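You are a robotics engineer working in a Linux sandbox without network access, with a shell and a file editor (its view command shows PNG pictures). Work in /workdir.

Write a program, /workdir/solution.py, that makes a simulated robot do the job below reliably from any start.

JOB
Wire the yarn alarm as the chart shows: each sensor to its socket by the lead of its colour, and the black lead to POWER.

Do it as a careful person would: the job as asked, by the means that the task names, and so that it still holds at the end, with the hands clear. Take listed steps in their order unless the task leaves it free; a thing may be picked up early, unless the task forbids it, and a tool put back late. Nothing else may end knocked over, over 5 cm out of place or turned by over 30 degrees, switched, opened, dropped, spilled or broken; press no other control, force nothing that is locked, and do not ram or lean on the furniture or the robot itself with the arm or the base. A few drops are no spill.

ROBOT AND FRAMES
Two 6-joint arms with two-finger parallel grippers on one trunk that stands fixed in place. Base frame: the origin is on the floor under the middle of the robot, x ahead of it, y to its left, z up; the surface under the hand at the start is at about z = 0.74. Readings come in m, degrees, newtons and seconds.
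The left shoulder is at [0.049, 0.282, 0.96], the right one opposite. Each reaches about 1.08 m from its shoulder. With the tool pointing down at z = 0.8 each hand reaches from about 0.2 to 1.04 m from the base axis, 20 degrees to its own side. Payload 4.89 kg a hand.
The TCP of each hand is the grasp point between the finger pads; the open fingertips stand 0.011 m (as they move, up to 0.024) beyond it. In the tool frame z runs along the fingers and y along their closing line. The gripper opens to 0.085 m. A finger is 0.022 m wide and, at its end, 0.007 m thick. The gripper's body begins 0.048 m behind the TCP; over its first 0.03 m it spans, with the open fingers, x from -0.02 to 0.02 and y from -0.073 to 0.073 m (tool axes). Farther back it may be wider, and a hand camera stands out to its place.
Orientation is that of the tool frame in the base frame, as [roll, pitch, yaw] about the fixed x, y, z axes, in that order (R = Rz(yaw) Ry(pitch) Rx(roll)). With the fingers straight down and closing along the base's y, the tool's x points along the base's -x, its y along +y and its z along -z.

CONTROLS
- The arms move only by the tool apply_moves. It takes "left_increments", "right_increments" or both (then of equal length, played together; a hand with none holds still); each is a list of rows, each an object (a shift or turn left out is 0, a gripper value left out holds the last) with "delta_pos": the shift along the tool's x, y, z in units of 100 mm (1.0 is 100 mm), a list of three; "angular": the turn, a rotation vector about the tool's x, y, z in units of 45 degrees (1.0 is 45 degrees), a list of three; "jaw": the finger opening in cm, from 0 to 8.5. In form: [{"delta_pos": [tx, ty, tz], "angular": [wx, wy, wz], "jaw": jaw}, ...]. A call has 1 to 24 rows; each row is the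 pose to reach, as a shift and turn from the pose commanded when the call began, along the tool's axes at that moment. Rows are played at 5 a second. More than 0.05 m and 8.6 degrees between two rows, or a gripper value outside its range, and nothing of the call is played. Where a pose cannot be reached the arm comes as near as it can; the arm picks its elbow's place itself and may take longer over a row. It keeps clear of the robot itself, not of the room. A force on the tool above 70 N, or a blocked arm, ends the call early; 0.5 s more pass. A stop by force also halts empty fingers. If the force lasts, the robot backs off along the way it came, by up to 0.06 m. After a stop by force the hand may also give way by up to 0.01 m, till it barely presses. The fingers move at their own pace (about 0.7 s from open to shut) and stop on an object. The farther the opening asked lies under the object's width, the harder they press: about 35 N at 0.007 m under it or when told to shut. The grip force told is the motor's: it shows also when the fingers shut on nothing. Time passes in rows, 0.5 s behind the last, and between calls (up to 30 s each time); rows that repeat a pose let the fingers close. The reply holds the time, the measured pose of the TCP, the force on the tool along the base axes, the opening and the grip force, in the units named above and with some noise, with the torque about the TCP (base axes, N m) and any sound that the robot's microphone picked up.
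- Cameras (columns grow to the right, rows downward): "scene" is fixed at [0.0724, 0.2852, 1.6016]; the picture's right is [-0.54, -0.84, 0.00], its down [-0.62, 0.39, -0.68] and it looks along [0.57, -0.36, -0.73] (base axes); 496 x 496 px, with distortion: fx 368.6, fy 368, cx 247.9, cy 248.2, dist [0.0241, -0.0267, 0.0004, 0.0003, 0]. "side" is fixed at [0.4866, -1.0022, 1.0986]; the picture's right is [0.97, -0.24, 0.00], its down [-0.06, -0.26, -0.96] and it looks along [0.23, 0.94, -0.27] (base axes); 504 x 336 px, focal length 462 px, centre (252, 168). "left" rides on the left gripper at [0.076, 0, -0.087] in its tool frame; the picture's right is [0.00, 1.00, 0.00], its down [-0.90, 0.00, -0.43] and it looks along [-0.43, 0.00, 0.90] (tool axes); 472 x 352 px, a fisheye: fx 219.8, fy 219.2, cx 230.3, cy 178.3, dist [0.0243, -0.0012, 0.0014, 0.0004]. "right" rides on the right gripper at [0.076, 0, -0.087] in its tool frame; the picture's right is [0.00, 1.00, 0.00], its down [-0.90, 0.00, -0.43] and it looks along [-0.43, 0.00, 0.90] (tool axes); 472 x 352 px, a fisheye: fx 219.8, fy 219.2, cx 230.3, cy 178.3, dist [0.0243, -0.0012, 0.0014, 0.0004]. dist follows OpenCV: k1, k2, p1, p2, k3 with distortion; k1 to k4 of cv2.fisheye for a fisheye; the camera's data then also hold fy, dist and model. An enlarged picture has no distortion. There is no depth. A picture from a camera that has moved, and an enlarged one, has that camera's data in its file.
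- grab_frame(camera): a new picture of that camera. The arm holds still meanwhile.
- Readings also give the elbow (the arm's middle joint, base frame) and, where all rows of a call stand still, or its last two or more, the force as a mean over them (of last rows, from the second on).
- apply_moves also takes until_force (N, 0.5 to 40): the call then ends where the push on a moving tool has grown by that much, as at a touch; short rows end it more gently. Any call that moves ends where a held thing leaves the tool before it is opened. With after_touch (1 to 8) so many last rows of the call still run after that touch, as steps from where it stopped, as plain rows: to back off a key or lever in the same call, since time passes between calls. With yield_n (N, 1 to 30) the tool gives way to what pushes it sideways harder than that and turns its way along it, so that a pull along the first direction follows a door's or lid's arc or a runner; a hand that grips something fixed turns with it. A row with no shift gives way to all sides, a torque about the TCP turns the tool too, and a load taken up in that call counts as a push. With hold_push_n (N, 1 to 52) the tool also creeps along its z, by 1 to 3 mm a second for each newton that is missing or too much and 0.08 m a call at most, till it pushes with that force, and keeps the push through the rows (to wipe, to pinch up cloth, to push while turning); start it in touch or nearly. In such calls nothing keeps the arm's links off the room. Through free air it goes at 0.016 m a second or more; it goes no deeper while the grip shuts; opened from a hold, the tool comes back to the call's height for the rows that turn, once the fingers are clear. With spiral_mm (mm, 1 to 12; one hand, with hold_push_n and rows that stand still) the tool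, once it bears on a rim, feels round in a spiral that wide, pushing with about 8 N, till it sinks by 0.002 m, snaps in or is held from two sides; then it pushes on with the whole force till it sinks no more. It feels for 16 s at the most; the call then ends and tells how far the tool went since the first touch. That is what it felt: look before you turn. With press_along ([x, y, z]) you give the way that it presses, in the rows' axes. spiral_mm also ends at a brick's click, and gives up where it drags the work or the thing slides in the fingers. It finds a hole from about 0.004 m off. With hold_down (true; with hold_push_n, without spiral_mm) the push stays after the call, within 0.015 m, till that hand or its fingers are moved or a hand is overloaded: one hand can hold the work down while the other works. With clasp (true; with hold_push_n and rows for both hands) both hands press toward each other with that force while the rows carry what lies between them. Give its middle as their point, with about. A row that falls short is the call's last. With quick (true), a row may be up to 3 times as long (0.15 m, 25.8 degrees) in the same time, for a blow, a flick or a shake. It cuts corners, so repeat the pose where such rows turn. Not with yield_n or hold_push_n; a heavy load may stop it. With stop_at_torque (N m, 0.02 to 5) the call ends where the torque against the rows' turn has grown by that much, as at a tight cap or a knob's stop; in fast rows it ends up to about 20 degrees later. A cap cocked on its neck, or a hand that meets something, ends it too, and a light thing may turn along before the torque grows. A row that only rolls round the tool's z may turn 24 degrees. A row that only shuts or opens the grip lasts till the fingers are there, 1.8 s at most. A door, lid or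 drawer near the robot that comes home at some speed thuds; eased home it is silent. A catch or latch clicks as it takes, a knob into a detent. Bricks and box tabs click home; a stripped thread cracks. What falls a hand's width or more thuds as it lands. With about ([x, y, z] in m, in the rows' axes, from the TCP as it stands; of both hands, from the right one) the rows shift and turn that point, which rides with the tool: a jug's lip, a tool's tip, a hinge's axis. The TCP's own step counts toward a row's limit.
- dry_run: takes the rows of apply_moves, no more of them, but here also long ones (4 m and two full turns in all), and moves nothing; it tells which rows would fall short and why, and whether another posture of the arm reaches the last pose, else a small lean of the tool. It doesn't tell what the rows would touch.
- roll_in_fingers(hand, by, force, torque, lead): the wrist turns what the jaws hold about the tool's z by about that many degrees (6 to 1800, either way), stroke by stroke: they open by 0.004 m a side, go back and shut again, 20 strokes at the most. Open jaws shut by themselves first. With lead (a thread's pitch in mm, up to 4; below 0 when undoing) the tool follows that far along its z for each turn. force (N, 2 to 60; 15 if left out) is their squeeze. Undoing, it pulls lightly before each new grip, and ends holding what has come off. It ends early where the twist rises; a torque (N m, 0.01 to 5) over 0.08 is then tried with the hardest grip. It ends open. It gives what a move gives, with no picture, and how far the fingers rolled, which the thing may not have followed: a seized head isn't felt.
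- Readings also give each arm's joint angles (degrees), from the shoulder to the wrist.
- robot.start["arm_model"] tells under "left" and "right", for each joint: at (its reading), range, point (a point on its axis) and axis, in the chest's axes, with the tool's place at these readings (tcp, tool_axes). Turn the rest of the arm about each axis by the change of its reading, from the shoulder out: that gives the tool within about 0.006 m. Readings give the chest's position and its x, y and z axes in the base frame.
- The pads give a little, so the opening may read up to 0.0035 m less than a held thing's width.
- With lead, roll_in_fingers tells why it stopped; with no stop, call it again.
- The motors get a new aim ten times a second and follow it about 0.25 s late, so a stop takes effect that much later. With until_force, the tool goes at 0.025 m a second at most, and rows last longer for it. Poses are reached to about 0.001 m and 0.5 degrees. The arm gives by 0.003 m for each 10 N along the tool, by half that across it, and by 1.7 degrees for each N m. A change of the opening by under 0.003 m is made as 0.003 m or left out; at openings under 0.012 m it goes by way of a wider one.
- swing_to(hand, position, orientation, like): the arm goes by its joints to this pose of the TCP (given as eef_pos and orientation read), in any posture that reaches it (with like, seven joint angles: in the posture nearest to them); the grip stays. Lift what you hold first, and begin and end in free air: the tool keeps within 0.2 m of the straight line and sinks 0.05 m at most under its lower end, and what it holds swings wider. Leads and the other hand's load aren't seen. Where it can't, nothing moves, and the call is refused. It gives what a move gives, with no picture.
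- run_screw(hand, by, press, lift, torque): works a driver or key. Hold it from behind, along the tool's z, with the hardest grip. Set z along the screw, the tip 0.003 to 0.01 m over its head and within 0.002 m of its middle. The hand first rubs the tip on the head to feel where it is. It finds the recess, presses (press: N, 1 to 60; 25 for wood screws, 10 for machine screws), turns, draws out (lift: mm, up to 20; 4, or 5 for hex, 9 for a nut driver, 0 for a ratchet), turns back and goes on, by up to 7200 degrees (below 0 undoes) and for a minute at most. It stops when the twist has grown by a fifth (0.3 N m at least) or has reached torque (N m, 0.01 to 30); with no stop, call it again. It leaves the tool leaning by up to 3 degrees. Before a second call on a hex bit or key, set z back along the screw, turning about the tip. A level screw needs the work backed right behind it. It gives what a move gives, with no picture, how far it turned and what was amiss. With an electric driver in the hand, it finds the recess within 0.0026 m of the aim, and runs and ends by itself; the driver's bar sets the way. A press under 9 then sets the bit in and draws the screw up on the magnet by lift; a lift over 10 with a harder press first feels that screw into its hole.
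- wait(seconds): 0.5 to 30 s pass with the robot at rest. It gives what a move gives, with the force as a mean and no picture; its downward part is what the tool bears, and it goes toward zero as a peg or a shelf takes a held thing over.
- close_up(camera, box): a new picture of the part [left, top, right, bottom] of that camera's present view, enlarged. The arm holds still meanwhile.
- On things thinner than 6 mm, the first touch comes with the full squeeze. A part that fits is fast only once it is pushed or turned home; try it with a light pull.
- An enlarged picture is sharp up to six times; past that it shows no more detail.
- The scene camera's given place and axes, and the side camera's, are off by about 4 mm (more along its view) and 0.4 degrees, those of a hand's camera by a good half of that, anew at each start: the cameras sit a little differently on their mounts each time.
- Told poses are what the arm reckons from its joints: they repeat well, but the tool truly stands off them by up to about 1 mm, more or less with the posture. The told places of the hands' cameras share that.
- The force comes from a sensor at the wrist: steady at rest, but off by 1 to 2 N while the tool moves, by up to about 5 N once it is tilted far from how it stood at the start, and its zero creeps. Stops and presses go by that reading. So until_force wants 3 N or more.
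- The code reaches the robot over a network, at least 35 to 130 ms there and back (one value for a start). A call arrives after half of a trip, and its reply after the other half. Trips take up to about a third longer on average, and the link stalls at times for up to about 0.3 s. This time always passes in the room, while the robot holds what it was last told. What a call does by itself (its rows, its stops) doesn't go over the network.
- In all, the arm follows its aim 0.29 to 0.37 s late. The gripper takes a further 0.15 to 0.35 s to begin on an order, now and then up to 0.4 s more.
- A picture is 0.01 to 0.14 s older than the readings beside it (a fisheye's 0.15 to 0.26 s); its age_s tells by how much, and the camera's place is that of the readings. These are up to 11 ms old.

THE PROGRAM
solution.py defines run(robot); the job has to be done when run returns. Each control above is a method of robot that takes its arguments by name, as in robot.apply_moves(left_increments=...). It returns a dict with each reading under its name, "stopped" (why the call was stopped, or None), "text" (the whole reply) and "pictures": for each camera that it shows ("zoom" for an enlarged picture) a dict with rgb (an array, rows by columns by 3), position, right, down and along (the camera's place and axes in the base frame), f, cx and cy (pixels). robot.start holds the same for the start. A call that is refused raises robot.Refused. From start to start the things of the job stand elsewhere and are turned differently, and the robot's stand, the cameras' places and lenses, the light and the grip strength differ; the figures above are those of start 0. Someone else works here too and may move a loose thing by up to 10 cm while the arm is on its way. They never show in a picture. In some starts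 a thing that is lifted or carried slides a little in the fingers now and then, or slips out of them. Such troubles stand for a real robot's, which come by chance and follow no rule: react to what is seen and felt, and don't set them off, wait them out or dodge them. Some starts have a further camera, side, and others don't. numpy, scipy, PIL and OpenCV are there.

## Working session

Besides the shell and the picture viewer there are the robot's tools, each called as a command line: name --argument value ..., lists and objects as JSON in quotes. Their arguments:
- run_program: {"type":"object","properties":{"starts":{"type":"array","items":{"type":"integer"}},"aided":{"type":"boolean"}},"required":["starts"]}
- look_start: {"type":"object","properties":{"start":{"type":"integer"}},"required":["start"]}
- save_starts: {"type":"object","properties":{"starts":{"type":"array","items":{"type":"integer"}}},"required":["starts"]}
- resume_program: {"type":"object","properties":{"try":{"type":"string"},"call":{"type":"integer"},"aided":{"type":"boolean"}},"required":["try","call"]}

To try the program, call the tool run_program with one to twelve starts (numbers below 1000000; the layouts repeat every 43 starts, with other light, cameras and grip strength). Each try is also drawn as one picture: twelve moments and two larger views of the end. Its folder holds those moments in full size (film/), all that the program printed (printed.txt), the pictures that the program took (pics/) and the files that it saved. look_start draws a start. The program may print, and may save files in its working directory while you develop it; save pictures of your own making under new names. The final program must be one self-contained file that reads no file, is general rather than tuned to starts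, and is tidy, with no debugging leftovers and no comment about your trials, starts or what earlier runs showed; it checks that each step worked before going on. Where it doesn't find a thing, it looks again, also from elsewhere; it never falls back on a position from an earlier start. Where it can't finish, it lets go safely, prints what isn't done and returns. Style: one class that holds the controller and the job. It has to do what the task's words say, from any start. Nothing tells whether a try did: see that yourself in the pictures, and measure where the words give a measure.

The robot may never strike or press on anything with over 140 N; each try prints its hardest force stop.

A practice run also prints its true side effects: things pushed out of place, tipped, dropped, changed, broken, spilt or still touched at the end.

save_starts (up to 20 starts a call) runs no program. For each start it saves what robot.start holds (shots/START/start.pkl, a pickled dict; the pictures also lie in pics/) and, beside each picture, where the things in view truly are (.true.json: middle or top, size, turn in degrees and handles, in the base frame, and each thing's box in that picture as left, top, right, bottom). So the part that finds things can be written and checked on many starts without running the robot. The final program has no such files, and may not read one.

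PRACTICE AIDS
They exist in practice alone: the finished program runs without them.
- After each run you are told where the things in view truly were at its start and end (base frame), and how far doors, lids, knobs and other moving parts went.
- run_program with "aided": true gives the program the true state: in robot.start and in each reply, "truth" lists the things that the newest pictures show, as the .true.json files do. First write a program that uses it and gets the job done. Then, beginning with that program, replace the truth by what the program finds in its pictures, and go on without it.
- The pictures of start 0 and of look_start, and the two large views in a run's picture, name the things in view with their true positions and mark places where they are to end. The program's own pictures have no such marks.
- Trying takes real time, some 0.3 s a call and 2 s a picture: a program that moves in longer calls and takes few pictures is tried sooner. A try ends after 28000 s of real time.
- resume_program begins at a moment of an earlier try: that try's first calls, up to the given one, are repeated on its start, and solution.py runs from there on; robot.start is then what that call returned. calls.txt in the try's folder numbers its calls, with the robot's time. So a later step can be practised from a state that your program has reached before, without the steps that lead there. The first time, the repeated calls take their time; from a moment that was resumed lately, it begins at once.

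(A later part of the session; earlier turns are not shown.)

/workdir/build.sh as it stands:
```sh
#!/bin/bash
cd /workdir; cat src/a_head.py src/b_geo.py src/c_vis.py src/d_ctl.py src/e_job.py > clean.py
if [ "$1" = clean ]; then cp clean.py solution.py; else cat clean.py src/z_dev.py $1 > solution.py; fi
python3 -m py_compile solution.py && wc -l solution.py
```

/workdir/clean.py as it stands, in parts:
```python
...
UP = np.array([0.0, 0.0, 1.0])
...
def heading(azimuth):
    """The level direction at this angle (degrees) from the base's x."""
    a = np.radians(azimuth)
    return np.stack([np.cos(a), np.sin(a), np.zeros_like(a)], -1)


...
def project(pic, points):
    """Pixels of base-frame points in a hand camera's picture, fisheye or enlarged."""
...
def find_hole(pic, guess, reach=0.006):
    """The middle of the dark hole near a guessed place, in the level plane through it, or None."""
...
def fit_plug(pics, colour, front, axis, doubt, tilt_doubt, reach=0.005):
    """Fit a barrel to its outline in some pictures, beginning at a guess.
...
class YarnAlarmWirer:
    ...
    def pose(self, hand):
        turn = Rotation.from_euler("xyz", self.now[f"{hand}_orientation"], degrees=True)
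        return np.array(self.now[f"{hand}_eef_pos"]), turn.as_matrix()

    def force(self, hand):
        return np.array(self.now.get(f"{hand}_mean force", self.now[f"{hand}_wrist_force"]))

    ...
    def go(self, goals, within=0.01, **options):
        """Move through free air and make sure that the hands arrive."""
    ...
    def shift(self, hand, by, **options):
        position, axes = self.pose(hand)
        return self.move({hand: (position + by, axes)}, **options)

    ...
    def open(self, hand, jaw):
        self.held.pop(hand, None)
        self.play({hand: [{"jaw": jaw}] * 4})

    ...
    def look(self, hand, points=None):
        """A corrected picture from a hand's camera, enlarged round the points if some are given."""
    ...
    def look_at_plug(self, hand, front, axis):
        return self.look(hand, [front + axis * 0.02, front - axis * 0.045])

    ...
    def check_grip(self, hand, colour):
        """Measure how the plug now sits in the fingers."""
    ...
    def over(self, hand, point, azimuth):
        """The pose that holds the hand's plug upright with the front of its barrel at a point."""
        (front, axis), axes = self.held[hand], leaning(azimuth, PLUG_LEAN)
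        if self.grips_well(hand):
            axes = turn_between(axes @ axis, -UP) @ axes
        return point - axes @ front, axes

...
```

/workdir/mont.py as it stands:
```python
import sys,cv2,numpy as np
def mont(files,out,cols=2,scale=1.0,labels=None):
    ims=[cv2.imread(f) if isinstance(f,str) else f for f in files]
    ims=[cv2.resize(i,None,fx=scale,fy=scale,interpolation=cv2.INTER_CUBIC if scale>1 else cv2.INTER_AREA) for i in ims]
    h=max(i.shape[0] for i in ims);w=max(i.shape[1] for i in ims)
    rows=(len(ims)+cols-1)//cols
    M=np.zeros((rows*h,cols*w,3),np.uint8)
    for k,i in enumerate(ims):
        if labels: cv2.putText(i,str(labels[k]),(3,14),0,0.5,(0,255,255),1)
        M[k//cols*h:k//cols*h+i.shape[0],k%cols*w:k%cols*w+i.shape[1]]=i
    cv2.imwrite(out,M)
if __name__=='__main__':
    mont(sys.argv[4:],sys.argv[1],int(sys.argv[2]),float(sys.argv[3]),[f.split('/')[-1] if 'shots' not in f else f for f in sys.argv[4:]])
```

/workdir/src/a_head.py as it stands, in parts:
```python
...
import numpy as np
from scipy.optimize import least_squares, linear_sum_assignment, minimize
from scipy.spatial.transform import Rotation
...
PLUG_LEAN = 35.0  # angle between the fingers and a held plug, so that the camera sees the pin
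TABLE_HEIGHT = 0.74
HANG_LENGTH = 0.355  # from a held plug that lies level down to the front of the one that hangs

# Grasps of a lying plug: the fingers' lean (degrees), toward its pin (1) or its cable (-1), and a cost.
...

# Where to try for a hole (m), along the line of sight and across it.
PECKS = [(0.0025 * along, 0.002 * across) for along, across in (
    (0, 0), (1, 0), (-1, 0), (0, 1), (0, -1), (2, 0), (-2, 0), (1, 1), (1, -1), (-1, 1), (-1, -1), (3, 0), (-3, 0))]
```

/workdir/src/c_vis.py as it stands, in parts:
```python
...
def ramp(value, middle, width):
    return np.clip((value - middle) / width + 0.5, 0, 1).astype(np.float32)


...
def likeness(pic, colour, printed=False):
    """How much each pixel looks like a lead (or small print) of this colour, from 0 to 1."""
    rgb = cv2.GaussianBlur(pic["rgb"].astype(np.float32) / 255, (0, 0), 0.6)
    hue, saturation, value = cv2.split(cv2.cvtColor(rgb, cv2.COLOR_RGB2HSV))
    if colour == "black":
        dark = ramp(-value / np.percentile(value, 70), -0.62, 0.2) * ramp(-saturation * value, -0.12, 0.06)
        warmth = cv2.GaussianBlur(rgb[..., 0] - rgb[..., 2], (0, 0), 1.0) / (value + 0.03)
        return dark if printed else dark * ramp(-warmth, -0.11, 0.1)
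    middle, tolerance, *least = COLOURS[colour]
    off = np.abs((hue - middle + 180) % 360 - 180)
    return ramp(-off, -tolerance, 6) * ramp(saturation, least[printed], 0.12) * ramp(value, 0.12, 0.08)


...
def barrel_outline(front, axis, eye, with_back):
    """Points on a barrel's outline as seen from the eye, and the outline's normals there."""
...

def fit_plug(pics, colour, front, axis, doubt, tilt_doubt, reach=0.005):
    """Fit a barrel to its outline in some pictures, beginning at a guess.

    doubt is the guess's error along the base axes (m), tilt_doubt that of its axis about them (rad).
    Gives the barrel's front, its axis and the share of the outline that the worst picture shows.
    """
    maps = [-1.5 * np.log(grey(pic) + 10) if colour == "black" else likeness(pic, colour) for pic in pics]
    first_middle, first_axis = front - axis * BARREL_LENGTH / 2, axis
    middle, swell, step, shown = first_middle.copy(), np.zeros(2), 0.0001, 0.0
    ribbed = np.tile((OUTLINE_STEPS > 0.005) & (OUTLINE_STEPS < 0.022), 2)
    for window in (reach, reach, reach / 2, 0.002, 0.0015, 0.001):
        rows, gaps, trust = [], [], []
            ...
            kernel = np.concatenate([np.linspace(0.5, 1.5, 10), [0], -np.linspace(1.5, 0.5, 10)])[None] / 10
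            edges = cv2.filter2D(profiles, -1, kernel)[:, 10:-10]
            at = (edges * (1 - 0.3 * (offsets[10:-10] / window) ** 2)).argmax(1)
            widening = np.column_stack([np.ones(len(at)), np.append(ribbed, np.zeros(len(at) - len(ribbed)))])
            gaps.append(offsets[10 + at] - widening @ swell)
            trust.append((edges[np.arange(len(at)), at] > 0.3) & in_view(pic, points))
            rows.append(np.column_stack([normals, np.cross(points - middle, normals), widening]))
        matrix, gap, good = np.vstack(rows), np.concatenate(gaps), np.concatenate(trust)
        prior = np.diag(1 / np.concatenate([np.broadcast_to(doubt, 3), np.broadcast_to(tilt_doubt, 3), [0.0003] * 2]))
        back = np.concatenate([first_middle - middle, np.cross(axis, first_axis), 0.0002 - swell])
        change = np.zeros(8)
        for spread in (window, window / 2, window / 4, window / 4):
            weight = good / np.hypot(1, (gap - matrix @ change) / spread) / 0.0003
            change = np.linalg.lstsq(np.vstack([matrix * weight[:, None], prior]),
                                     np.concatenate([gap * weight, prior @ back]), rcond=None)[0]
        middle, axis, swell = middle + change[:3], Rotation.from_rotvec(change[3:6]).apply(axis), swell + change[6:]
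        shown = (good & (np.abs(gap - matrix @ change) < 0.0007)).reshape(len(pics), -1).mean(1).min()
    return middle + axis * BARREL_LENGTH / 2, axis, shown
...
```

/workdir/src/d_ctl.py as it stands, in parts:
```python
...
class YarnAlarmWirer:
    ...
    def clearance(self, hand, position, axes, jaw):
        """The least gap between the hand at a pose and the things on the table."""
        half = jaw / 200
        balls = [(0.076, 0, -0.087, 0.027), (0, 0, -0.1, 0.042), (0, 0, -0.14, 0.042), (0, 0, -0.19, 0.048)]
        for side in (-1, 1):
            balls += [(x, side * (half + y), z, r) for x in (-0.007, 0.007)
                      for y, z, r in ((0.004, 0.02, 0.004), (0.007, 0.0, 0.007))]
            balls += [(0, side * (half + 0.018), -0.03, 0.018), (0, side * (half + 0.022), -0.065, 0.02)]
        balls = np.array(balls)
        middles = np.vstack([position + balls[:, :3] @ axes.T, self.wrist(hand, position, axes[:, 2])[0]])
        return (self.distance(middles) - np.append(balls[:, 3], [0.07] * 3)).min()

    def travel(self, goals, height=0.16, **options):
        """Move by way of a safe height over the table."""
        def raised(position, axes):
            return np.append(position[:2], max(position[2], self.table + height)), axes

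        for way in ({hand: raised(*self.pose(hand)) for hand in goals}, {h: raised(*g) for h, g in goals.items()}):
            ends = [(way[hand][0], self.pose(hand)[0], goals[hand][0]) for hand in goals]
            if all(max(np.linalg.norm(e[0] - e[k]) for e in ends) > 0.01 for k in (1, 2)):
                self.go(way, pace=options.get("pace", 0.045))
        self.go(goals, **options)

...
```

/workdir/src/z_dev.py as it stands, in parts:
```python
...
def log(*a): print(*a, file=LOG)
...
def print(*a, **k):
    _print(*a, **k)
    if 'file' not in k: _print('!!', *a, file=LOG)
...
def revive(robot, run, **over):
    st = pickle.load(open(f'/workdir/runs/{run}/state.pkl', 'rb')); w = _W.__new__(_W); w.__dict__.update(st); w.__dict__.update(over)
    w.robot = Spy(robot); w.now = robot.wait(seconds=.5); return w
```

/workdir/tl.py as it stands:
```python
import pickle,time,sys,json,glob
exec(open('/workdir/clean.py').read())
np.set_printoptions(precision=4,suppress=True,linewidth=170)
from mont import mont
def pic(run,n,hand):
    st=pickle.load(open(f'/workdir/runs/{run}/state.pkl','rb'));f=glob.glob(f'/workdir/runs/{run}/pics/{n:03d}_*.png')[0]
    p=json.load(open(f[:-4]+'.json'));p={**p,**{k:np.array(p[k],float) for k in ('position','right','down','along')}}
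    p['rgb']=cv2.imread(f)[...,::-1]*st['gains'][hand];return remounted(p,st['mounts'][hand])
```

run_program --starts '[0]' --aided true

```text
start 0: the program ran to its end; ended at 9 s after 5 calls; force stops 0; side effects: none; picture: runs/017_start0/film.png
truly, at the start (base frame, m): red lead middle [0.678, -0.447, 0.743]; red plug middle [0.628, -0.349, 0.746], turned -171.0 degrees; red plug middle [0.674, -0.337, 0.746], turned 38.0 degrees; yellow lead middle [0.772, 0.394, 0.744]; yellow plug middle [0.746, 0.288, 0.747], turned -134.0 degrees; yellow plug middle [0.795, 0.286, 0.747], turned -20.0 degrees; blue lead middle [0.611, 0.335, 0.743]; blue plug middle [0.61, 0.226, 0.746], turned -174.0 degrees; blue plug middle [0.657, 0.236, 0.746], turned 20.0 degrees; green lead middle [0.784, 0.296, 0.743]; green plug middle [0.798, 0.187, 0.746], turned 26.0 degrees; green plug middle [0.843, 0.203, 0.746], turned 47.0 degrees; orange lead middle [0.752, -0.344, 0.743]; orange plug middle [0.684, -0.258, 0.746], turned -161.0 degrees; orange plug middle [0.727, -0.238, 0.746], turned -174.0 degrees; power lead middle [0.842, -0.413, 0.742]
truly, at the end (base frame, m): red lead middle [0.678, -0.447, 0.743]; red plug middle [0.628, -0.349, 0.746], turned -171.0 degrees; red plug middle [0.674, -0.337, 0.746], turned 38.0 degrees; yellow lead middle [0.772, 0.394, 0.744]; yellow plug middle [0.746, 0.288, 0.747], turned -134.0 degrees; yellow plug middle [0.795, 0.286, 0.747], turned -20.0 degrees; blue lead middle [0.611, 0.335, 0.743]; blue plug middle [0.61, 0.226, 0.746], turned -174.0 degrees; blue plug middle [0.657, 0.236, 0.746], turned 20.0 degrees; green lead middle [0.784, 0.296, 0.743]; green plug middle [0.798, 0.187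, 0.746], turned 26.0 degrees; green plug middle [0.843, 0.203, 0.746], turned 47.0 degrees; orange lead middle [0.752, -0.344, 0.743]; orange plug middle [0.684, -0.258, 0.746], turned -161.0 degrees; orange plug middle [0.727, -0.238, 0.746], turned -174.0 degrees; power lead middle [0.842, -0.413, 0.742]
```

```bash
cd /workdir && python3 mont.py v/a.png 2 1 runs/017*/my_*.png
```

```text
(no output)
```

View /workdir/v/a.png

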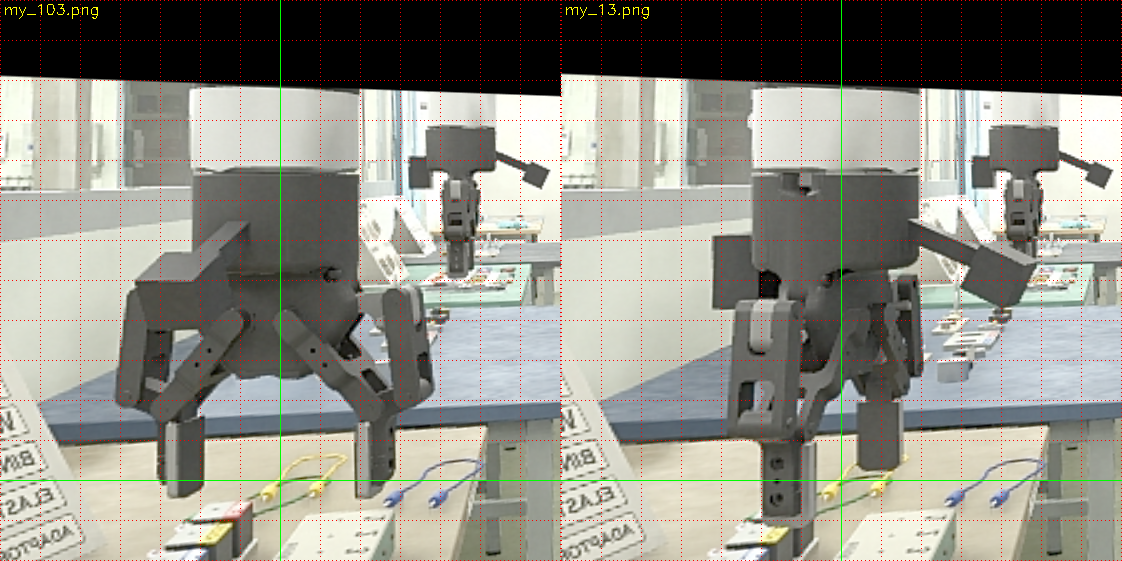

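```bash
cd /workdir
ls runs/012_start30/pics/*.png | tail -5; sed -n 62,75p runs/012_start30/calls.txt | cut -c1-60; python3 mont.py v/a.png 3 1 $(ls runs/012_start30/pics/*.png | tail -3) runs/012_start30/film/09* runs/012_start30/film/10* runs/012_start30/film/11*
```

```text
runs/012_start30/pics/073_zoom.png
runs/012_start30/pics/075_zoom.png
runs/012_start30/pics/081_zoom.png
runs/012_start30/pics/091_zoom.png
runs/012_start30/pics/093_zoom.png
62 113.3 s apply_moves
63 115.4 s apply_moves
64 115.5 s close_up
65 118.8 s apply_moves
66 122.5 s apply_moves
67 126.2 s apply_moves
68 128.5 s apply_moves
69 130.4 s apply_moves
70 134.1 s apply_moves
71 134.1 s close_up
72 136.3 s apply_moves
73 136.4 s close_up
```

View /workdir/v/a.png

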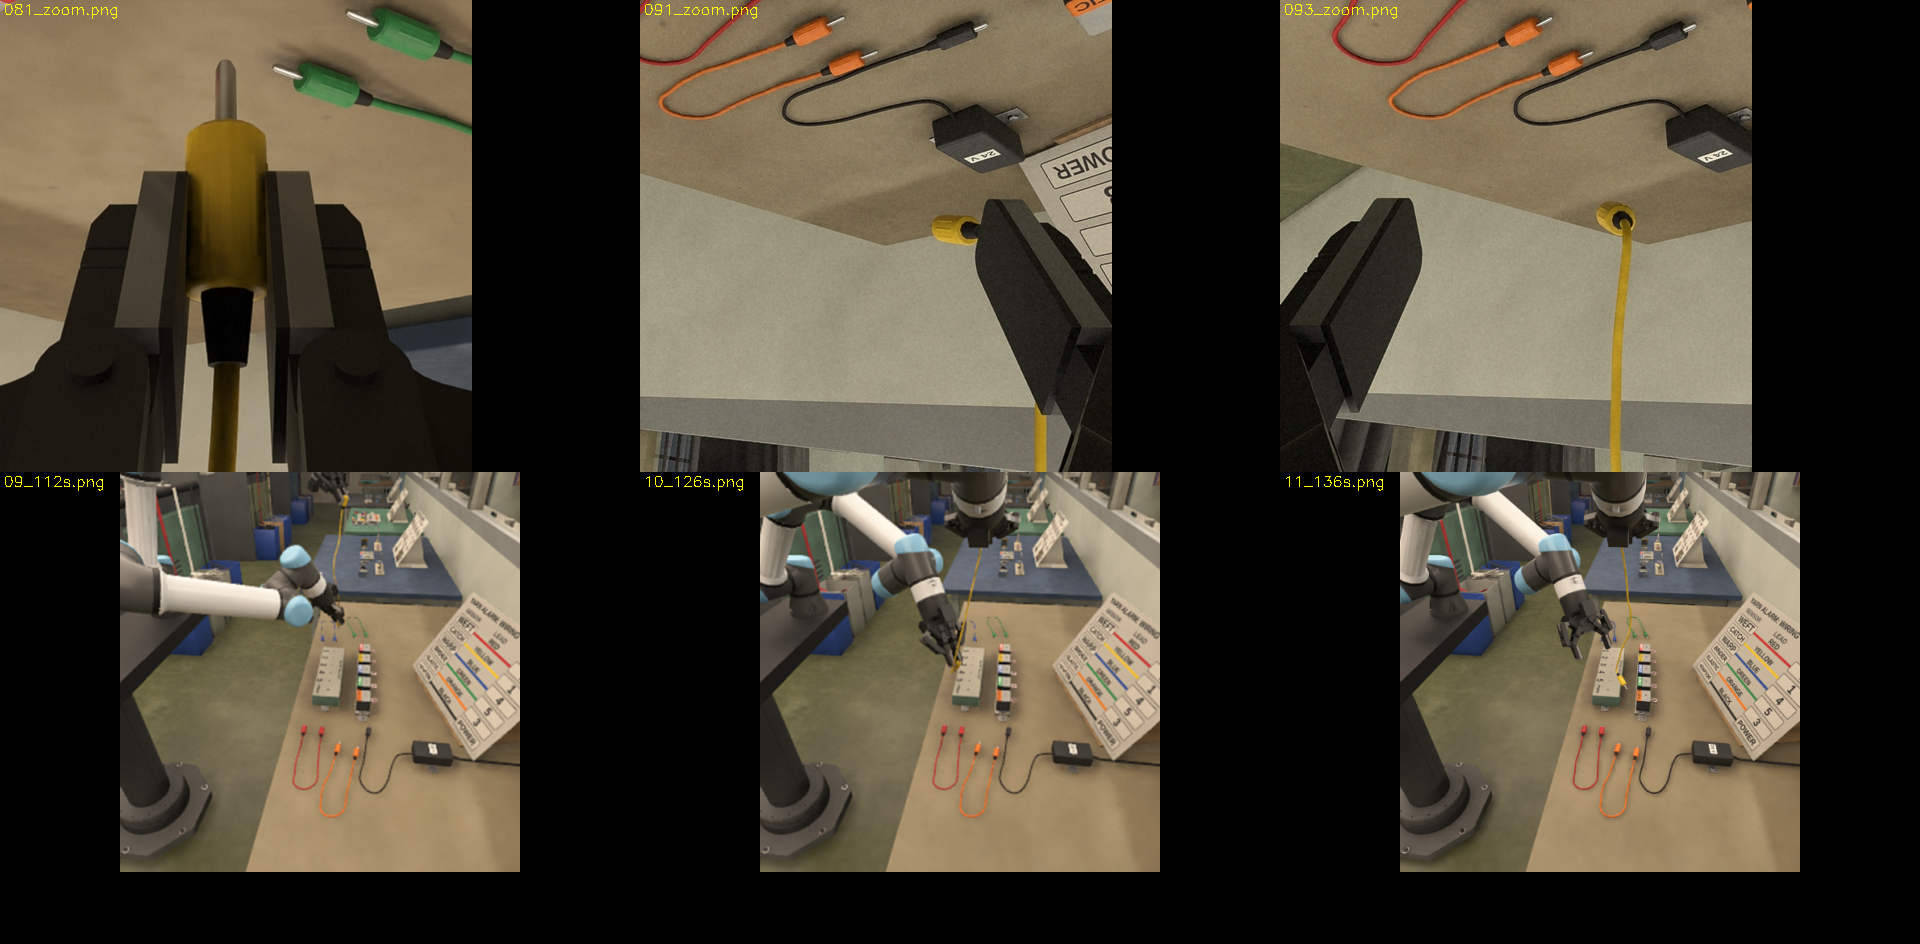

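```bash
cd /workdir && cat > src/x1.py <<'EOF'
def run(robot):
    w = revive(robot, '012_start11', held={'left': (np.array([3.9, .5, 36.7]) / 1000, np.array([np.sin(np.radians(34.2)), 0, np.cos(np.radians(34.2))]))})
    h = 'left'; w.check_grip(h, 'yellow'); hole = w.holes['yellow', 'socket']; az = -10.; pics = []
    for up in (.1, .06, .03, .02):
        w.go({h: w.over(h, hole + UP * up, az)}, rest=4, within=.0005)
        p = w.look(h, [hole + heading(90) * .015, hole - heading(90) * .015]); f = find_hole(p, hole); pics.append(p)
        log(up, f is not None and (f - hole) * 1000)
    p = w.look_at_plug(h, hole + UP * .02, -UP); pics.append(p)
    pos, R = w.pose(h); f0, a0 = pos + R @ w.held[h][0], R @ w.held[h][1]
    fit_plug([p], 'yellow', f0, a0, .01, .2, reach=.003)
    pickle.dump((pics, hole, w.pose(h), w.held), open('data.pkl', 'wb'))
    c = hole + [.0018, -.001, 0]
    for dx, dy in [(4, 0), (3, 0), (2.25, 0), (-3, 0), (-2.25, 0), (0, 3), (0, 2.25), (0, -3), (0, -2.25), (1.5, 0), (-1.5, 0), (0, 1.5), (0, -1.5), (.75, 0), (-.75, 0), (0, .75), (0, -.75), (0, 0)]:
        aim = c + [dx / 1000, dy / 1000, 0]
        w.go({h: w.over(h, aim + UP * .017, az)}, within=.0003, pace=.005, rest=4); idle = w.force(h); p0 = w.pose(h)[0]; out = []
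        for d in (.0045, .0015):
            w.shift(h, -UP * d, pace=.002, rest=4); out.append((np.round(w.force(h) - idle, 1), np.round((w.pose(h)[0] - p0) * 1000, 1)))
            if np.linalg.norm(out[-1][0]) > 6: break
        log(dx, dy, *out)
        w.shift(h, UP * .007, rest=3)
        if dy == -2.25 or dy == -1.5 or dx == dy: w.check_grip(h, 'yellow')
EOF
./build.sh src/x1.py
```

```text
1079 solution.py
```

resume_program --try "runs/012_start11" --call 78 --aided true

```text
start 11: the program ran to its end; ended at 364 s after 124 calls; force stops 0; side effects: ya yellow lead b is still touched; picture: runs/018_start11/film.png
truly, at the start (base frame, m): red lead middle [0.66, -0.321, 0.743]; red plug middle [0.623, -0.222, 0.746], turned 41.0 degrees; red plug middle [0.669, -0.209, 0.746], turned 107.0 degrees; yellow lead middle [0.842, 0.288, 0.743]; yellow plug middle [0.829, 0.18, 0.746], turned 173.0 degrees; yellow plug middle [0.877, 0.185, 0.746], turned 179.0 degrees; blue lead middle [0.647, 0.385, 0.743]; blue plug middle [0.614, 0.281, 0.746], turned 168.0 degrees; blue plug middle [0.662, 0.277, 0.746], turned 3.0 degrees; green lead middle [0.786, 0.392, 0.743]; green plug middle [0.734, 0.295, 0.746], turned -12.0 degrees; green plug middle [0.78, 0.282, 0.746], turned 147.0 degrees; orange lead middle [0.681, -0.383, 0.744]; orange plug middle [0.658, -0.275, 0.746], turned -180.0 degrees; orange plug middle [0.706, -0.277, 0.746], turned 178.0 degrees; power lead middle [0.86, -0.379, 0.742]
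truly, at the end (base frame, m): red lead middle [0.66, -0.321, 0.743]; red plug middle [0.623, -0.222, 0.746], turned 41.0 degrees; red plug middle [0.669, -0.209, 0.746], turned 107.0 degrees; yellow lead middle [0.749, 0.073, 0.904]; yellow plug middle [0.791, 0.068, 0.801], turned 64.0 degrees; yellow plug middle [0.679, 0.11, 0.81], turned 166.0 degrees; blue lead middle [0.647, 0.385, 0.743]; blue plug middle [0.614, 0.281, 0.746], turned 168.0 degrees; blue plug middle [0.662, 0.277, 0.746], turned 3.0 degrees; green lead middle [0.786, 0.392, 0.743]; green plug middle [0.734, 0.295, 0.746], turned -12.0 degrees; green plug middle [0.78, 0.282, 0.746], turned 147.0 degrees; orange lead middle [0.681, -0.383, 0.744]; orange plug middle [0.658, -0.275, 0.746], turned -180.0 degrees; orange plug middle [0.706, -0.277, 0.746], turned 178.0 degrees; power lead middle [0.86, -0.379, 0.742]
```

```bash
cd /workdir && cat runs/018*/log.txt
```

```text
      fit 1 moved [ 0.1  0.4 -0.1] turn 1.1 shown 0.93 [0.6786 0.111  0.8091] [ 0.0065 -0.0078 -0.9999]
   #1 grip left [ 4.   0.9 36.8] ang 34.0 ok 0.0128 est-true(tool) [-0.4  0.2  0.2] tilt 1 est 89.4
0.1 [-0.0661  0.2406 -0.    ]
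0.06 [-0.1521 -0.0876  0.    ]
0.03 [0.2274 0.1103 0.    ]
   TIGHT #11 left [ 2.  1.  1.  1.  1.  0. -1. -2. -2.]
0.02 [ 0.1847  0.1109 -0.    ]
      fit 1 moved [ 2.3 -0.9 -2.1] turn 8.9 shown 1.00 [0.6804 0.1098 0.7986] [-0.1535 -0.0304 -0.9877]
   TIGHT #14 left [-2. -2. -2. -2. -2. -3. -3. -3. -3.]
   TIGHT #15 left [-3. -3. -3. -3. -3. -3. -3. -3. -3.]
   TIGHT #16 left [-3. -3. -3. -3. -3. -3. -3. -3. -3.]
   TIGHT #17 left [-3. -3. -3. -3. -3. -3. -3. -3. -3.]
   TIGHT #18 left [-4. -4. -4. -4. -4. -4. -4. -4. -4.]
4 0 (array([-0.6, -0.3,  2.2]), array([-0.1, -0.1, -3.4])) (array([-0.8, -0.1,  5.1]), array([-0.2, -0.1, -3.4]))
   TIGHT #19 left [-4. -4. -4. -4. -4. -4. -4. -4. -3.]
   TIGHT #20 left [-3. -3. -3. -3. -3. -3. -3. -3. -3.]
   TIGHT #21 left [-3. -3. -3. -3. -3. -3. -3. -3. -3.]
   TIGHT #22 left [-3. -3. -3. -3. -3. -3. -3. -3. -3.]
3 0 (array([0. , 0.4, 2.6]), array([-0.1,  0. , -3.9])) (array([-0.1,  0.5,  5. ]), array([-0.2,  0. , -3.9]))
   TIGHT #23 left [-3. -3. -3. -3. -3. -3. -3. -3. -3.]
   TIGHT #24 left [-3. -3. -3. -3. -3. -3. -3. -3. -3.]
   TIGHT #25 left [-3. -3. -3. -3. -3. -3. -3. -3. -3.]
   TIGHT #26 left [-3. -3. -3. -3. -3. -3. -3. -3. -3.]
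   TIGHT #27 left [-3. -3. -3. -3. -3. -3. -3. -3. -3.]
   TIGHT #28 left [-4. -4. -4. -4. -4. -4. -4. -4. -4.]
2.25 0 (array([-0.7,  0.1,  2.6]), array([-0.2, -0.1, -3.7])) (array([-0.9,  0.2,  4.8]), array([-0.3, -0.1, -3.8]))
   TIGHT #29 left [-4. -4. -4. -4. -4. -4. -4. -4. -3.]
   TIGHT #30 left [-3. -3. -3. -3. -3. -3. -3. -3. -3.]
   TIGHT #31 left [-3. -3. -3. -3. -3. -3. -3. -3. -3.]
   TIGHT #32 left [-3. -3. -3. -3. -3. -3. -3. -3. -3.]
   TIGHT #33 left [-3. -3. -3. -3. -3. -3. -3. -3. -3.]
   TIGHT #34 left [-3. -3. -3. -3. -3. -3. -3. -3. -3.]
-3 0 (array([ 0.3, -0.3,  0.9]), array([ 0.2,  0.2, -4.1])) (array([-0.3,  0. ,  4.7]), array([ 0.1,  0.2, -4.2]))
   TIGHT #35 left [-3. -3. -3. -3. -3. -3. -3. -3. -3.]
   TIGHT #36 left [-3. -3. -3. -3. -3. -3. -3. -3. -3.]
   TIGHT #37 left [-3. -3. -3. -3. -3. -3. -3. -3. -3.]
   TIGHT #38 left [-3. -3. -3. -3. -3. -3. -3. -3. -3.]
   TIGHT #39 left [-3. -3. -3. -3. -3. -3. -3. -3. -3.]
   TIGHT #40 left [-3. -3. -3. -3. -3. -3. -3. -3. -3.]
-2.25 0 (array([-0.1, -0.1,  2.2]), array([ 0.2,  0. , -4.1])) (array([-0.5,  0.1,  4.8]), array([ 0.2,  0. , -4.1]))
   TIGHT #41 left [-3. -3. -3. -3. -3. -3. -3. -3. -3.]
   TIGHT #42 left [-3. -3. -2. -2. -1. -1. -1. -1. -2.]
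   TIGHT #43 left [-1. -1. -1. -1. -1. -1. -1. -1. -2.]
   TIGHT #44 left [-2. -2. -2. -2. -2. -2. -2. -2. -2.]
   TIGHT #45 left [-2. -2. -2. -2. -2. -2. -2. -2. -2.]
   TIGHT #46 left [-2. -2. -2. -2. -2. -2. -2. -2. -2.]
0 3 (array([0.8, 1. , 1.7]), array([-1.5, -0.1, -3.4])) (array([0.3, 1.1, 5. ]), array([-1.6, -0.1, -3.5]))
   TIGHT #47 left [-2. -2. -2. -2. -2. -2. -2. -2. -2.]
   TIGHT #48 left [-2. -2. -2. -2. -1. -1. -1. -1. -1.]
   TIGHT #49 left [-1. -1. -1. -1. -1. -1. -1. -1. -1.]
   TIGHT #50 left [-1. -1. -1. -1. -1. -1. -1. -1. -1.]
   TIGHT #51 left [-1. -1. -1. -1. -1. -1. -1. -1. -1.]
   TIGHT #52 left [-1. -1. -1. -1. -1. -1. -1. -1. -1.]
0 2.25 (array([ 0.2, -0. ,  1.2]), array([-0.7,  0.6, -3.8])) (array([-0.4,  0.2,  4.8]), array([-0.8,  0.6, -3.9]))
   TIGHT #53 left [-1. -1. -1. -1. -1. -1. -1. -1. -1.]
   TIGHT #54 left [-1. -1. -2. -2. -3. -4. -4. -4. -4.]
   TIGHT #55 left [-4. -4. -4. -4. -4. -4. -4. -4. -4.]
   TIGHT #56 left [-4. -4. -4. -4. -4. -4. -4. -4. -4.]
   TIGHT #57 left [-4. -4. -4. -4. -4. -4. -4. -4. -4.]
   TIGHT #58 left [-4. -4. -4. -4. -4. -4. -4. -4. -4.]
0 -3 (array([-0.2, -0. ,  0.8]), array([ 0.1,  0.1, -4.8])) (array([-0.2, -0.1,  2.4]), array([ 0. ,  0.1, -4.9]))
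   TIGHT #59 left [-4. -4. -4. -4. -4. -4. -4. -4. -4.]
   TIGHT #60 left [-4. -4. -4. -4. -4. -4. -4. -4. -4.]
   TIGHT #61 left [-4. -4. -4. -4. -4. -4. -4. -4. -4.]
   TIGHT #62 left [-4. -4. -4. -4. -4. -4. -4. -4. -4.]
   TIGHT #63 left [-4. -4. -4. -4. -4. -4. -4. -4. -4.]
   TIGHT #64 left [-4. -4. -4. -4. -4. -4. -4. -4. -4.]
0 -2.25 (array([-0.3,  0.1,  2.7]), array([-0.3,  0.1, -4.1])) (array([-0.6,  0.2,  4.6]), array([-0.4,  0.1, -4.1]))
   TIGHT #65 left [-4. -4. -4. -4. -4. -4. -4. -4. -4.]
      fit 1 moved [ 0.  -0.   0.4] turn 1.9 shown 0.82 [0.6804 0.1072 0.7989] [-0.0057  0.0309 -0.9995]
   #67 grip left [ 3.7  0.9 36.5] ang 34.4 ok 0.0128 est-true(tool) [-0.3 -0.1  0.4] tilt 2 est 88.2
   TIGHT #67 left [-4. -4. -4. -4. -4. -3. -3. -3. -2.]
   TIGHT #68 left [-3. -3. -2. -2. -2. -2. -2. -2. -2.]
   TIGHT #69 left [-2. -2. -2. -2. -2. -2. -2. -2. -2.]
   TIGHT #70 left [-2. -2. -2. -2. -2. -2. -2. -2. -2.]
   TIGHT #71 left [-2. -2. -2. -2. -2. -2. -2. -2. -2.]
1.5 0 (array([-0.4,  0. , -0.2]), array([-0.1,  0.3, -4.4])) (array([-1.1,  0.6,  2.3]), array([ 0. ,  0.8, -5.7]))
   TIGHT #72 left [-2. -2. -2. -2. -2. -2. -2. -2. -2.]
   TIGHT #73 left [-2. -2. -2. -2. -2. -2. -2. -2. -2.]
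   TIGHT #74 left [-2. -2. -2. -2. -2. -2. -2. -2. -2.]
   TIGHT #75 left [-3. -3. -3. -3. -3. -3. -3. -2. -2.]
   TIGHT #76 left [-2. -2. -2. -2. -2. -2. -2. -2. -2.]
   TIGHT #77 left [-1. -1. -1. -1. -1. -1. -1. -1. -1.]
-1.5 0 (array([-0.1,  0.5,  3.1]), array([ 0.1,  0.2, -3.3])) (array([-0.8,  0.8,  7.2]), array([ 0. ,  0.2, -3.4]))
   TIGHT #78 left [-1. -1. -1. -1. -1. -1. -1. -1. -1.]
   TIGHT #79 left [-2. -2. -2. -1. -1. -1. -1. -1. -1.]
   TIGHT #80 left [-1. -1. -1. -1. -1. -1. -1. -1. -1.]
   TIGHT #81 left [-1. -1. -1. -1. -1. -1. -1. -1. -1.]
   TIGHT #82 left [-1. -1. -1. -1. -1. -1. -1. -1. -1.]
   TIGHT #83 left [-1. -1. -1. -1. -1. -1. -1. -1. -1.]
0 1.5 (array([-0. ,  0.6,  0.9]), array([ 0. ,  0.1, -5.4])) (array([0.7, 0.3, 1.5]), array([ 0.2,  0.2, -6. ]))
   TIGHT #84 left [-1. -1. -1. -1. -1. -1. -1. -1. -1.]
   TIGHT #85 left [-1. -2. -2. -2. -3. -3. -3. -3. -4.]
   TIGHT #86 left [-4. -4. -4. -4. -4. -4. -4. -4. -4.]
   TIGHT #87 left [-4. -4. -4. -4. -4. -4. -4. -4. -4.]
   TIGHT #88 left [-4. -4. -4. -4. -4. -4. -4. -4. -4.]
   TIGHT #89 left [-4. -4. -4. -4. -4. -4. -4. -4. -4.]
0 -1.5 (array([0.7, 0.3, 2.4]), array([ 0. , -0.1, -3.6])) (array([0.3, 0.5, 5.3]), array([ 0. , -0.1, -3.7]))
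   TIGHT #90 left [-4. -4. -4. -4. -4. -4. -4. -4. -4.]
      fit 1 moved [-0.2 -0.1 -0. ] turn 0.9 shown 0.93 [0.6804 0.1079 0.7991] [-0.0022  0.0143 -0.9999]
   #92 grip left [ 3.9  0.8 36.4] ang 34.9 ok 0.0128 est-true(tool) [-1.1  1.   0.7] tilt 2 est 89.2
   TIGHT #92 left [-4. -4. -3. -3. -3. -3. -2. -2. -2.]
   TIGHT #93 left [-2. -2. -2. -2. -2. -2. -2. -2. -2.]
   TIGHT #94 left [-2. -2. -2. -2. -2. -2. -2. -2. -2.]
   TIGHT #95 left [-2. -2. -2. -2. -2. -2. -2. -2. -2.]
   TIGHT #96 left [-2. -2. -2. -2. -2. -2. -2. -2. -2.]
0.75 0 (array([-0.2,  0.7,  1.8]), array([ 0. ,  0.1, -3.8])) (array([-0.9,  1. ,  4.3]), array([-0.3,  0.2, -4.1]))
   TIGHT #97 left [-2. -2. -2. -2. -2. -2. -2. -2. -2.]
   TIGHT #98 left [-2. -2. -2. -2. -2. -2. -2. -2. -2.]
   TIGHT #99 left [-2. -2. -2. -2. -2. -2. -2. -2. -2.]
   TIGHT #100 left [-1. -1. -1. -2. -2. -2. -2. -2. -2.]
   TIGHT #101 left [-3. -3. -3. -3. -3. -3. -3. -3. -3.]
   TIGHT #102 left [-3. -3. -3. -3. -3. -3. -3. -3. -3.]
-0.75 0 (array([-0.4,  0.9,  0.7]), array([-0.1, -0.2, -3.9])) (array([-0.6,  1.1,  4.6]), array([-0.3, -0.1, -4. ]))
   TIGHT #103 left [-3. -3. -3. -3. -3. -3. -3. -3. -3.]
   TIGHT #104 left [-3. -3. -3. -2. -2. -2. -2. -1. -1.]
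   TIGHT #105 left [-1. -1. -1. -1. -1. -1. -1. -1. -1.]
   TIGHT #106 left [-1. -1. -1. -1. -1. -1. -1. -1. -1.]
   TIGHT #107 left [-1. -1. -1. -1. -1. -1. -1. -1. -1.]
   TIGHT #108 left [-1. -1. -1. -1. -1. -1. -1. -1. -1.]
0 0.75 (array([-0.3,  0.2,  0.1]), array([ 0.5,  0. , -4.8])) (array([1.1, 1.5, 2.6]), array([ 0.5, -0.3, -5.1]))
   TIGHT #109 left [-1. -1. -1. -1. -1. -1. -1. -1. -1.]
   TIGHT #110 left [-1. -1. -1. -2. -2. -2. -2. -2. -3.]
   TIGHT #111 left [-2. -2. -3. -3. -3. -3. -3. -3. -3.]
   TIGHT #112 left [-2. -2. -2. -2. -3. -3. -3. -3. -3.]
   TIGHT #113 left [-2. -2. -2. -2. -2. -2. -2. -2. -2.]
   TIGHT #114 left [-3. -3. -3. -3. -3. -3. -3. -3. -3.]
0 -0.75 (array([-0.7, -0.3,  3.6]), array([-0.5, -0.8, -3.7])) (array([-1. ,  0.3,  6.6]), array([-0.6, -0.8, -3.8]))
   TIGHT #115 left [-3. -3. -3. -3. -3. -3. -3. -3. -3.]
   SHORT #116 left [ 0.2 -0.2 -3. ]
   TIGHT #116 left [-4. -3. -3. -3. -3. -3. -2. -2. -2.]
   TIGHT #117 left [-2. -2. -2. -2. -2. -2. -2. -2. -2.]
   TIGHT #118 left [-2. -2. -2. -2. -2. -2. -2. -2. -2.]
   TIGHT #119 left [-2. -2. -2. -2. -2. -2. -2. -2. -2.]
   TIGHT #120 left [-2. -2. -2. -2. -2. -2. -2. -2. -2.]
0 0 (array([ 0.6, -0.3,  0.1]), array([ 0.2,  0.1, -4. ])) (array([1.2, 0.5, 2.6]), array([ 0.2,  0.2, -4.8]))
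   TIGHT #121 left [-2. -2. -2. -2. -2. -2. -2. -2. -2.]
      fit 1 moved [-0.5 -0.2 -0.2] turn 2.9 shown 0.82 [0.679  0.1098 0.7985] [-0.0308 -0.0402 -0.9987]
   #123 grip left [ 4.4  0.5 36.3] ang 36.1 ok 0.0128 est-true(tool) [0.  0.3 0.5] tilt 3 est 87.1
```

```bash
cd /workdir
python3 - <<'EOF'
import re
def sub(f, a, b):
    s = open(f).read(); assert s.count(a) == 1, (f, a, s.count(a)); open(f, 'w').write(s.replace(a, b))
f = 'src/a_head.py'
sub(f, '''TABLE_HEIGHT = 0.74
HANG_LENGTH = 0.355  # from a held plug that lies level down to the front of the one that hangs
''', '''HANGING_LEAN = 40.0  # the same for a hanging plug, whose cable has to clear the back of the gripper
TABLE_HEIGHT, SAFE_HEIGHT = 0.74, 0.25  # the safe height over the table clears the finished leads
HANG_LENGTH = 0.355  # from a held plug that lies level down to the front of the one that hangs
CAPTURE = 0.001  # a pin slips into its hole from this far off
''')
s = open(f).read(); s = s[:s.index('\n# Where to try for a hole')]; open(f, 'w').write(s)
f = 'src/c_vis.py'
sub(f, "* ramp(saturation, least[printed], 0.12) * ramp(value, 0.12, 0.08)", "* ramp(saturation, least[printed], 0.12) * ramp(saturation * value, 0.035, 0.03)")
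sub(f, "def fit_plug(pics, colour, front, axis, doubt, tilt_doubt, reach=0.005):", "def fit_plug(pics, colour, front, axis, doubt, tilt_doubt, reach=0.005, frame=np.eye(3)):")
sub(f, "doubt is the guess's error along the base axes (m)", "doubt is the guess's error along the frame's axes (m)")
sub(f, '''        prior = np.diag(1 / np.concatenate([np.broadcast_to(doubt, 3), np.broadcast_to(tilt_doubt, 3), [0.0003] * 2]))
''', '''        prior = block_diag((frame / doubt).T, (frame / tilt_doubt).T, np.eye(2) / 0.0003)
''')
sub('src/a_head.py', 'from scipy.optimize', 'from scipy.linalg import block_diag\nfrom scipy.optimize')
f = 'src/d_ctl.py'
sub(f, '''        balls = [(0.076, 0, -0.087, 0.027), (0, 0, -0.1, 0.042), (0, 0, -0.14, 0.042), (0, 0, -0.19, 0.048)]
        for side in (-1, 1):
''', '''        balls = [(0, 0, -0.1, 0.042), (0, 0, -0.14, 0.042), (0, 0, -0.19, 0.048)]
        for side in (-1, 1):
            balls += [(x, side * 0.01, z, r) for x, z, r in
                      ((0.078, -0.102, 0.022), (-0.053, -0.096, 0.016), (-0.053, -0.112, 0.016))]
''')
sub(f, "def travel(self, goals, height=0.16, **options):", "def travel(self, goals, height=SAFE_HEIGHT, **options):")
EOF
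cat > t7.py <<'EOF'
from tl import *
def draw(p,front,axis,col=(255,0,255),im=None,back=True):
    im=np.clip(255*(np.clip(p['rgb'][...,::-1],0,255)/255)**.6,0,255).astype(np.uint8).copy() if im is None else im
    for u in project(p,barrel_outline(front,axis,p['position'],back)[0]): cv2.circle(im,tuple(int(round(v*16)) for v in u),24,col,-1,shift=4)
    return im
if __name__=='__main__':
  ims=[]
  for n,f in ((188,[.727,.274,.861]),(194,[0.7908,-0.0672,0.8206])):
    p=pic('012_start11',n,'right');f=np.array(f);a=np.array([0,0,-1.])
    for reach in (.003,.008):
        r=fit_plug([p],'green',f,a,.008,.1,reach=reach);print(r,(r[0]-f)*1000)
    ims+=[draw(p,r[0],r[1]),cv2.cvtColor((likeness(p,'green')*255).astype(np.uint8),8)]
  mont(ims,'v/a.png',4,.7)
EOF
./build.sh && python3 t7.py
```

```text
1058 solution.py
(array([0.741 , 0.2911, 0.8636]), array([ 0.0313,  0.0013, -0.9995]), np.float64(0.6428571428571429)) [13.9641 17.0912  2.6074]
(array([0.741 , 0.2912, 0.8635]), array([ 0.0299, -0.0061, -0.9995]), np.float64(0.7142857142857143)) [14.0422 17.1631  2.5206]
(array([ 0.8072, -0.0636,  0.8205]), array([ 0.001 , -0.0412, -0.9991]), np.float64(0.32142857142857145)) [16.4178  3.5901 -0.1004]
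(array([ 0.8119, -0.0626,  0.8252]), array([ 0.0164, -0.0357, -0.9992]), np.float64(0.75)) [21.0952  4.6084  4.5879]
```

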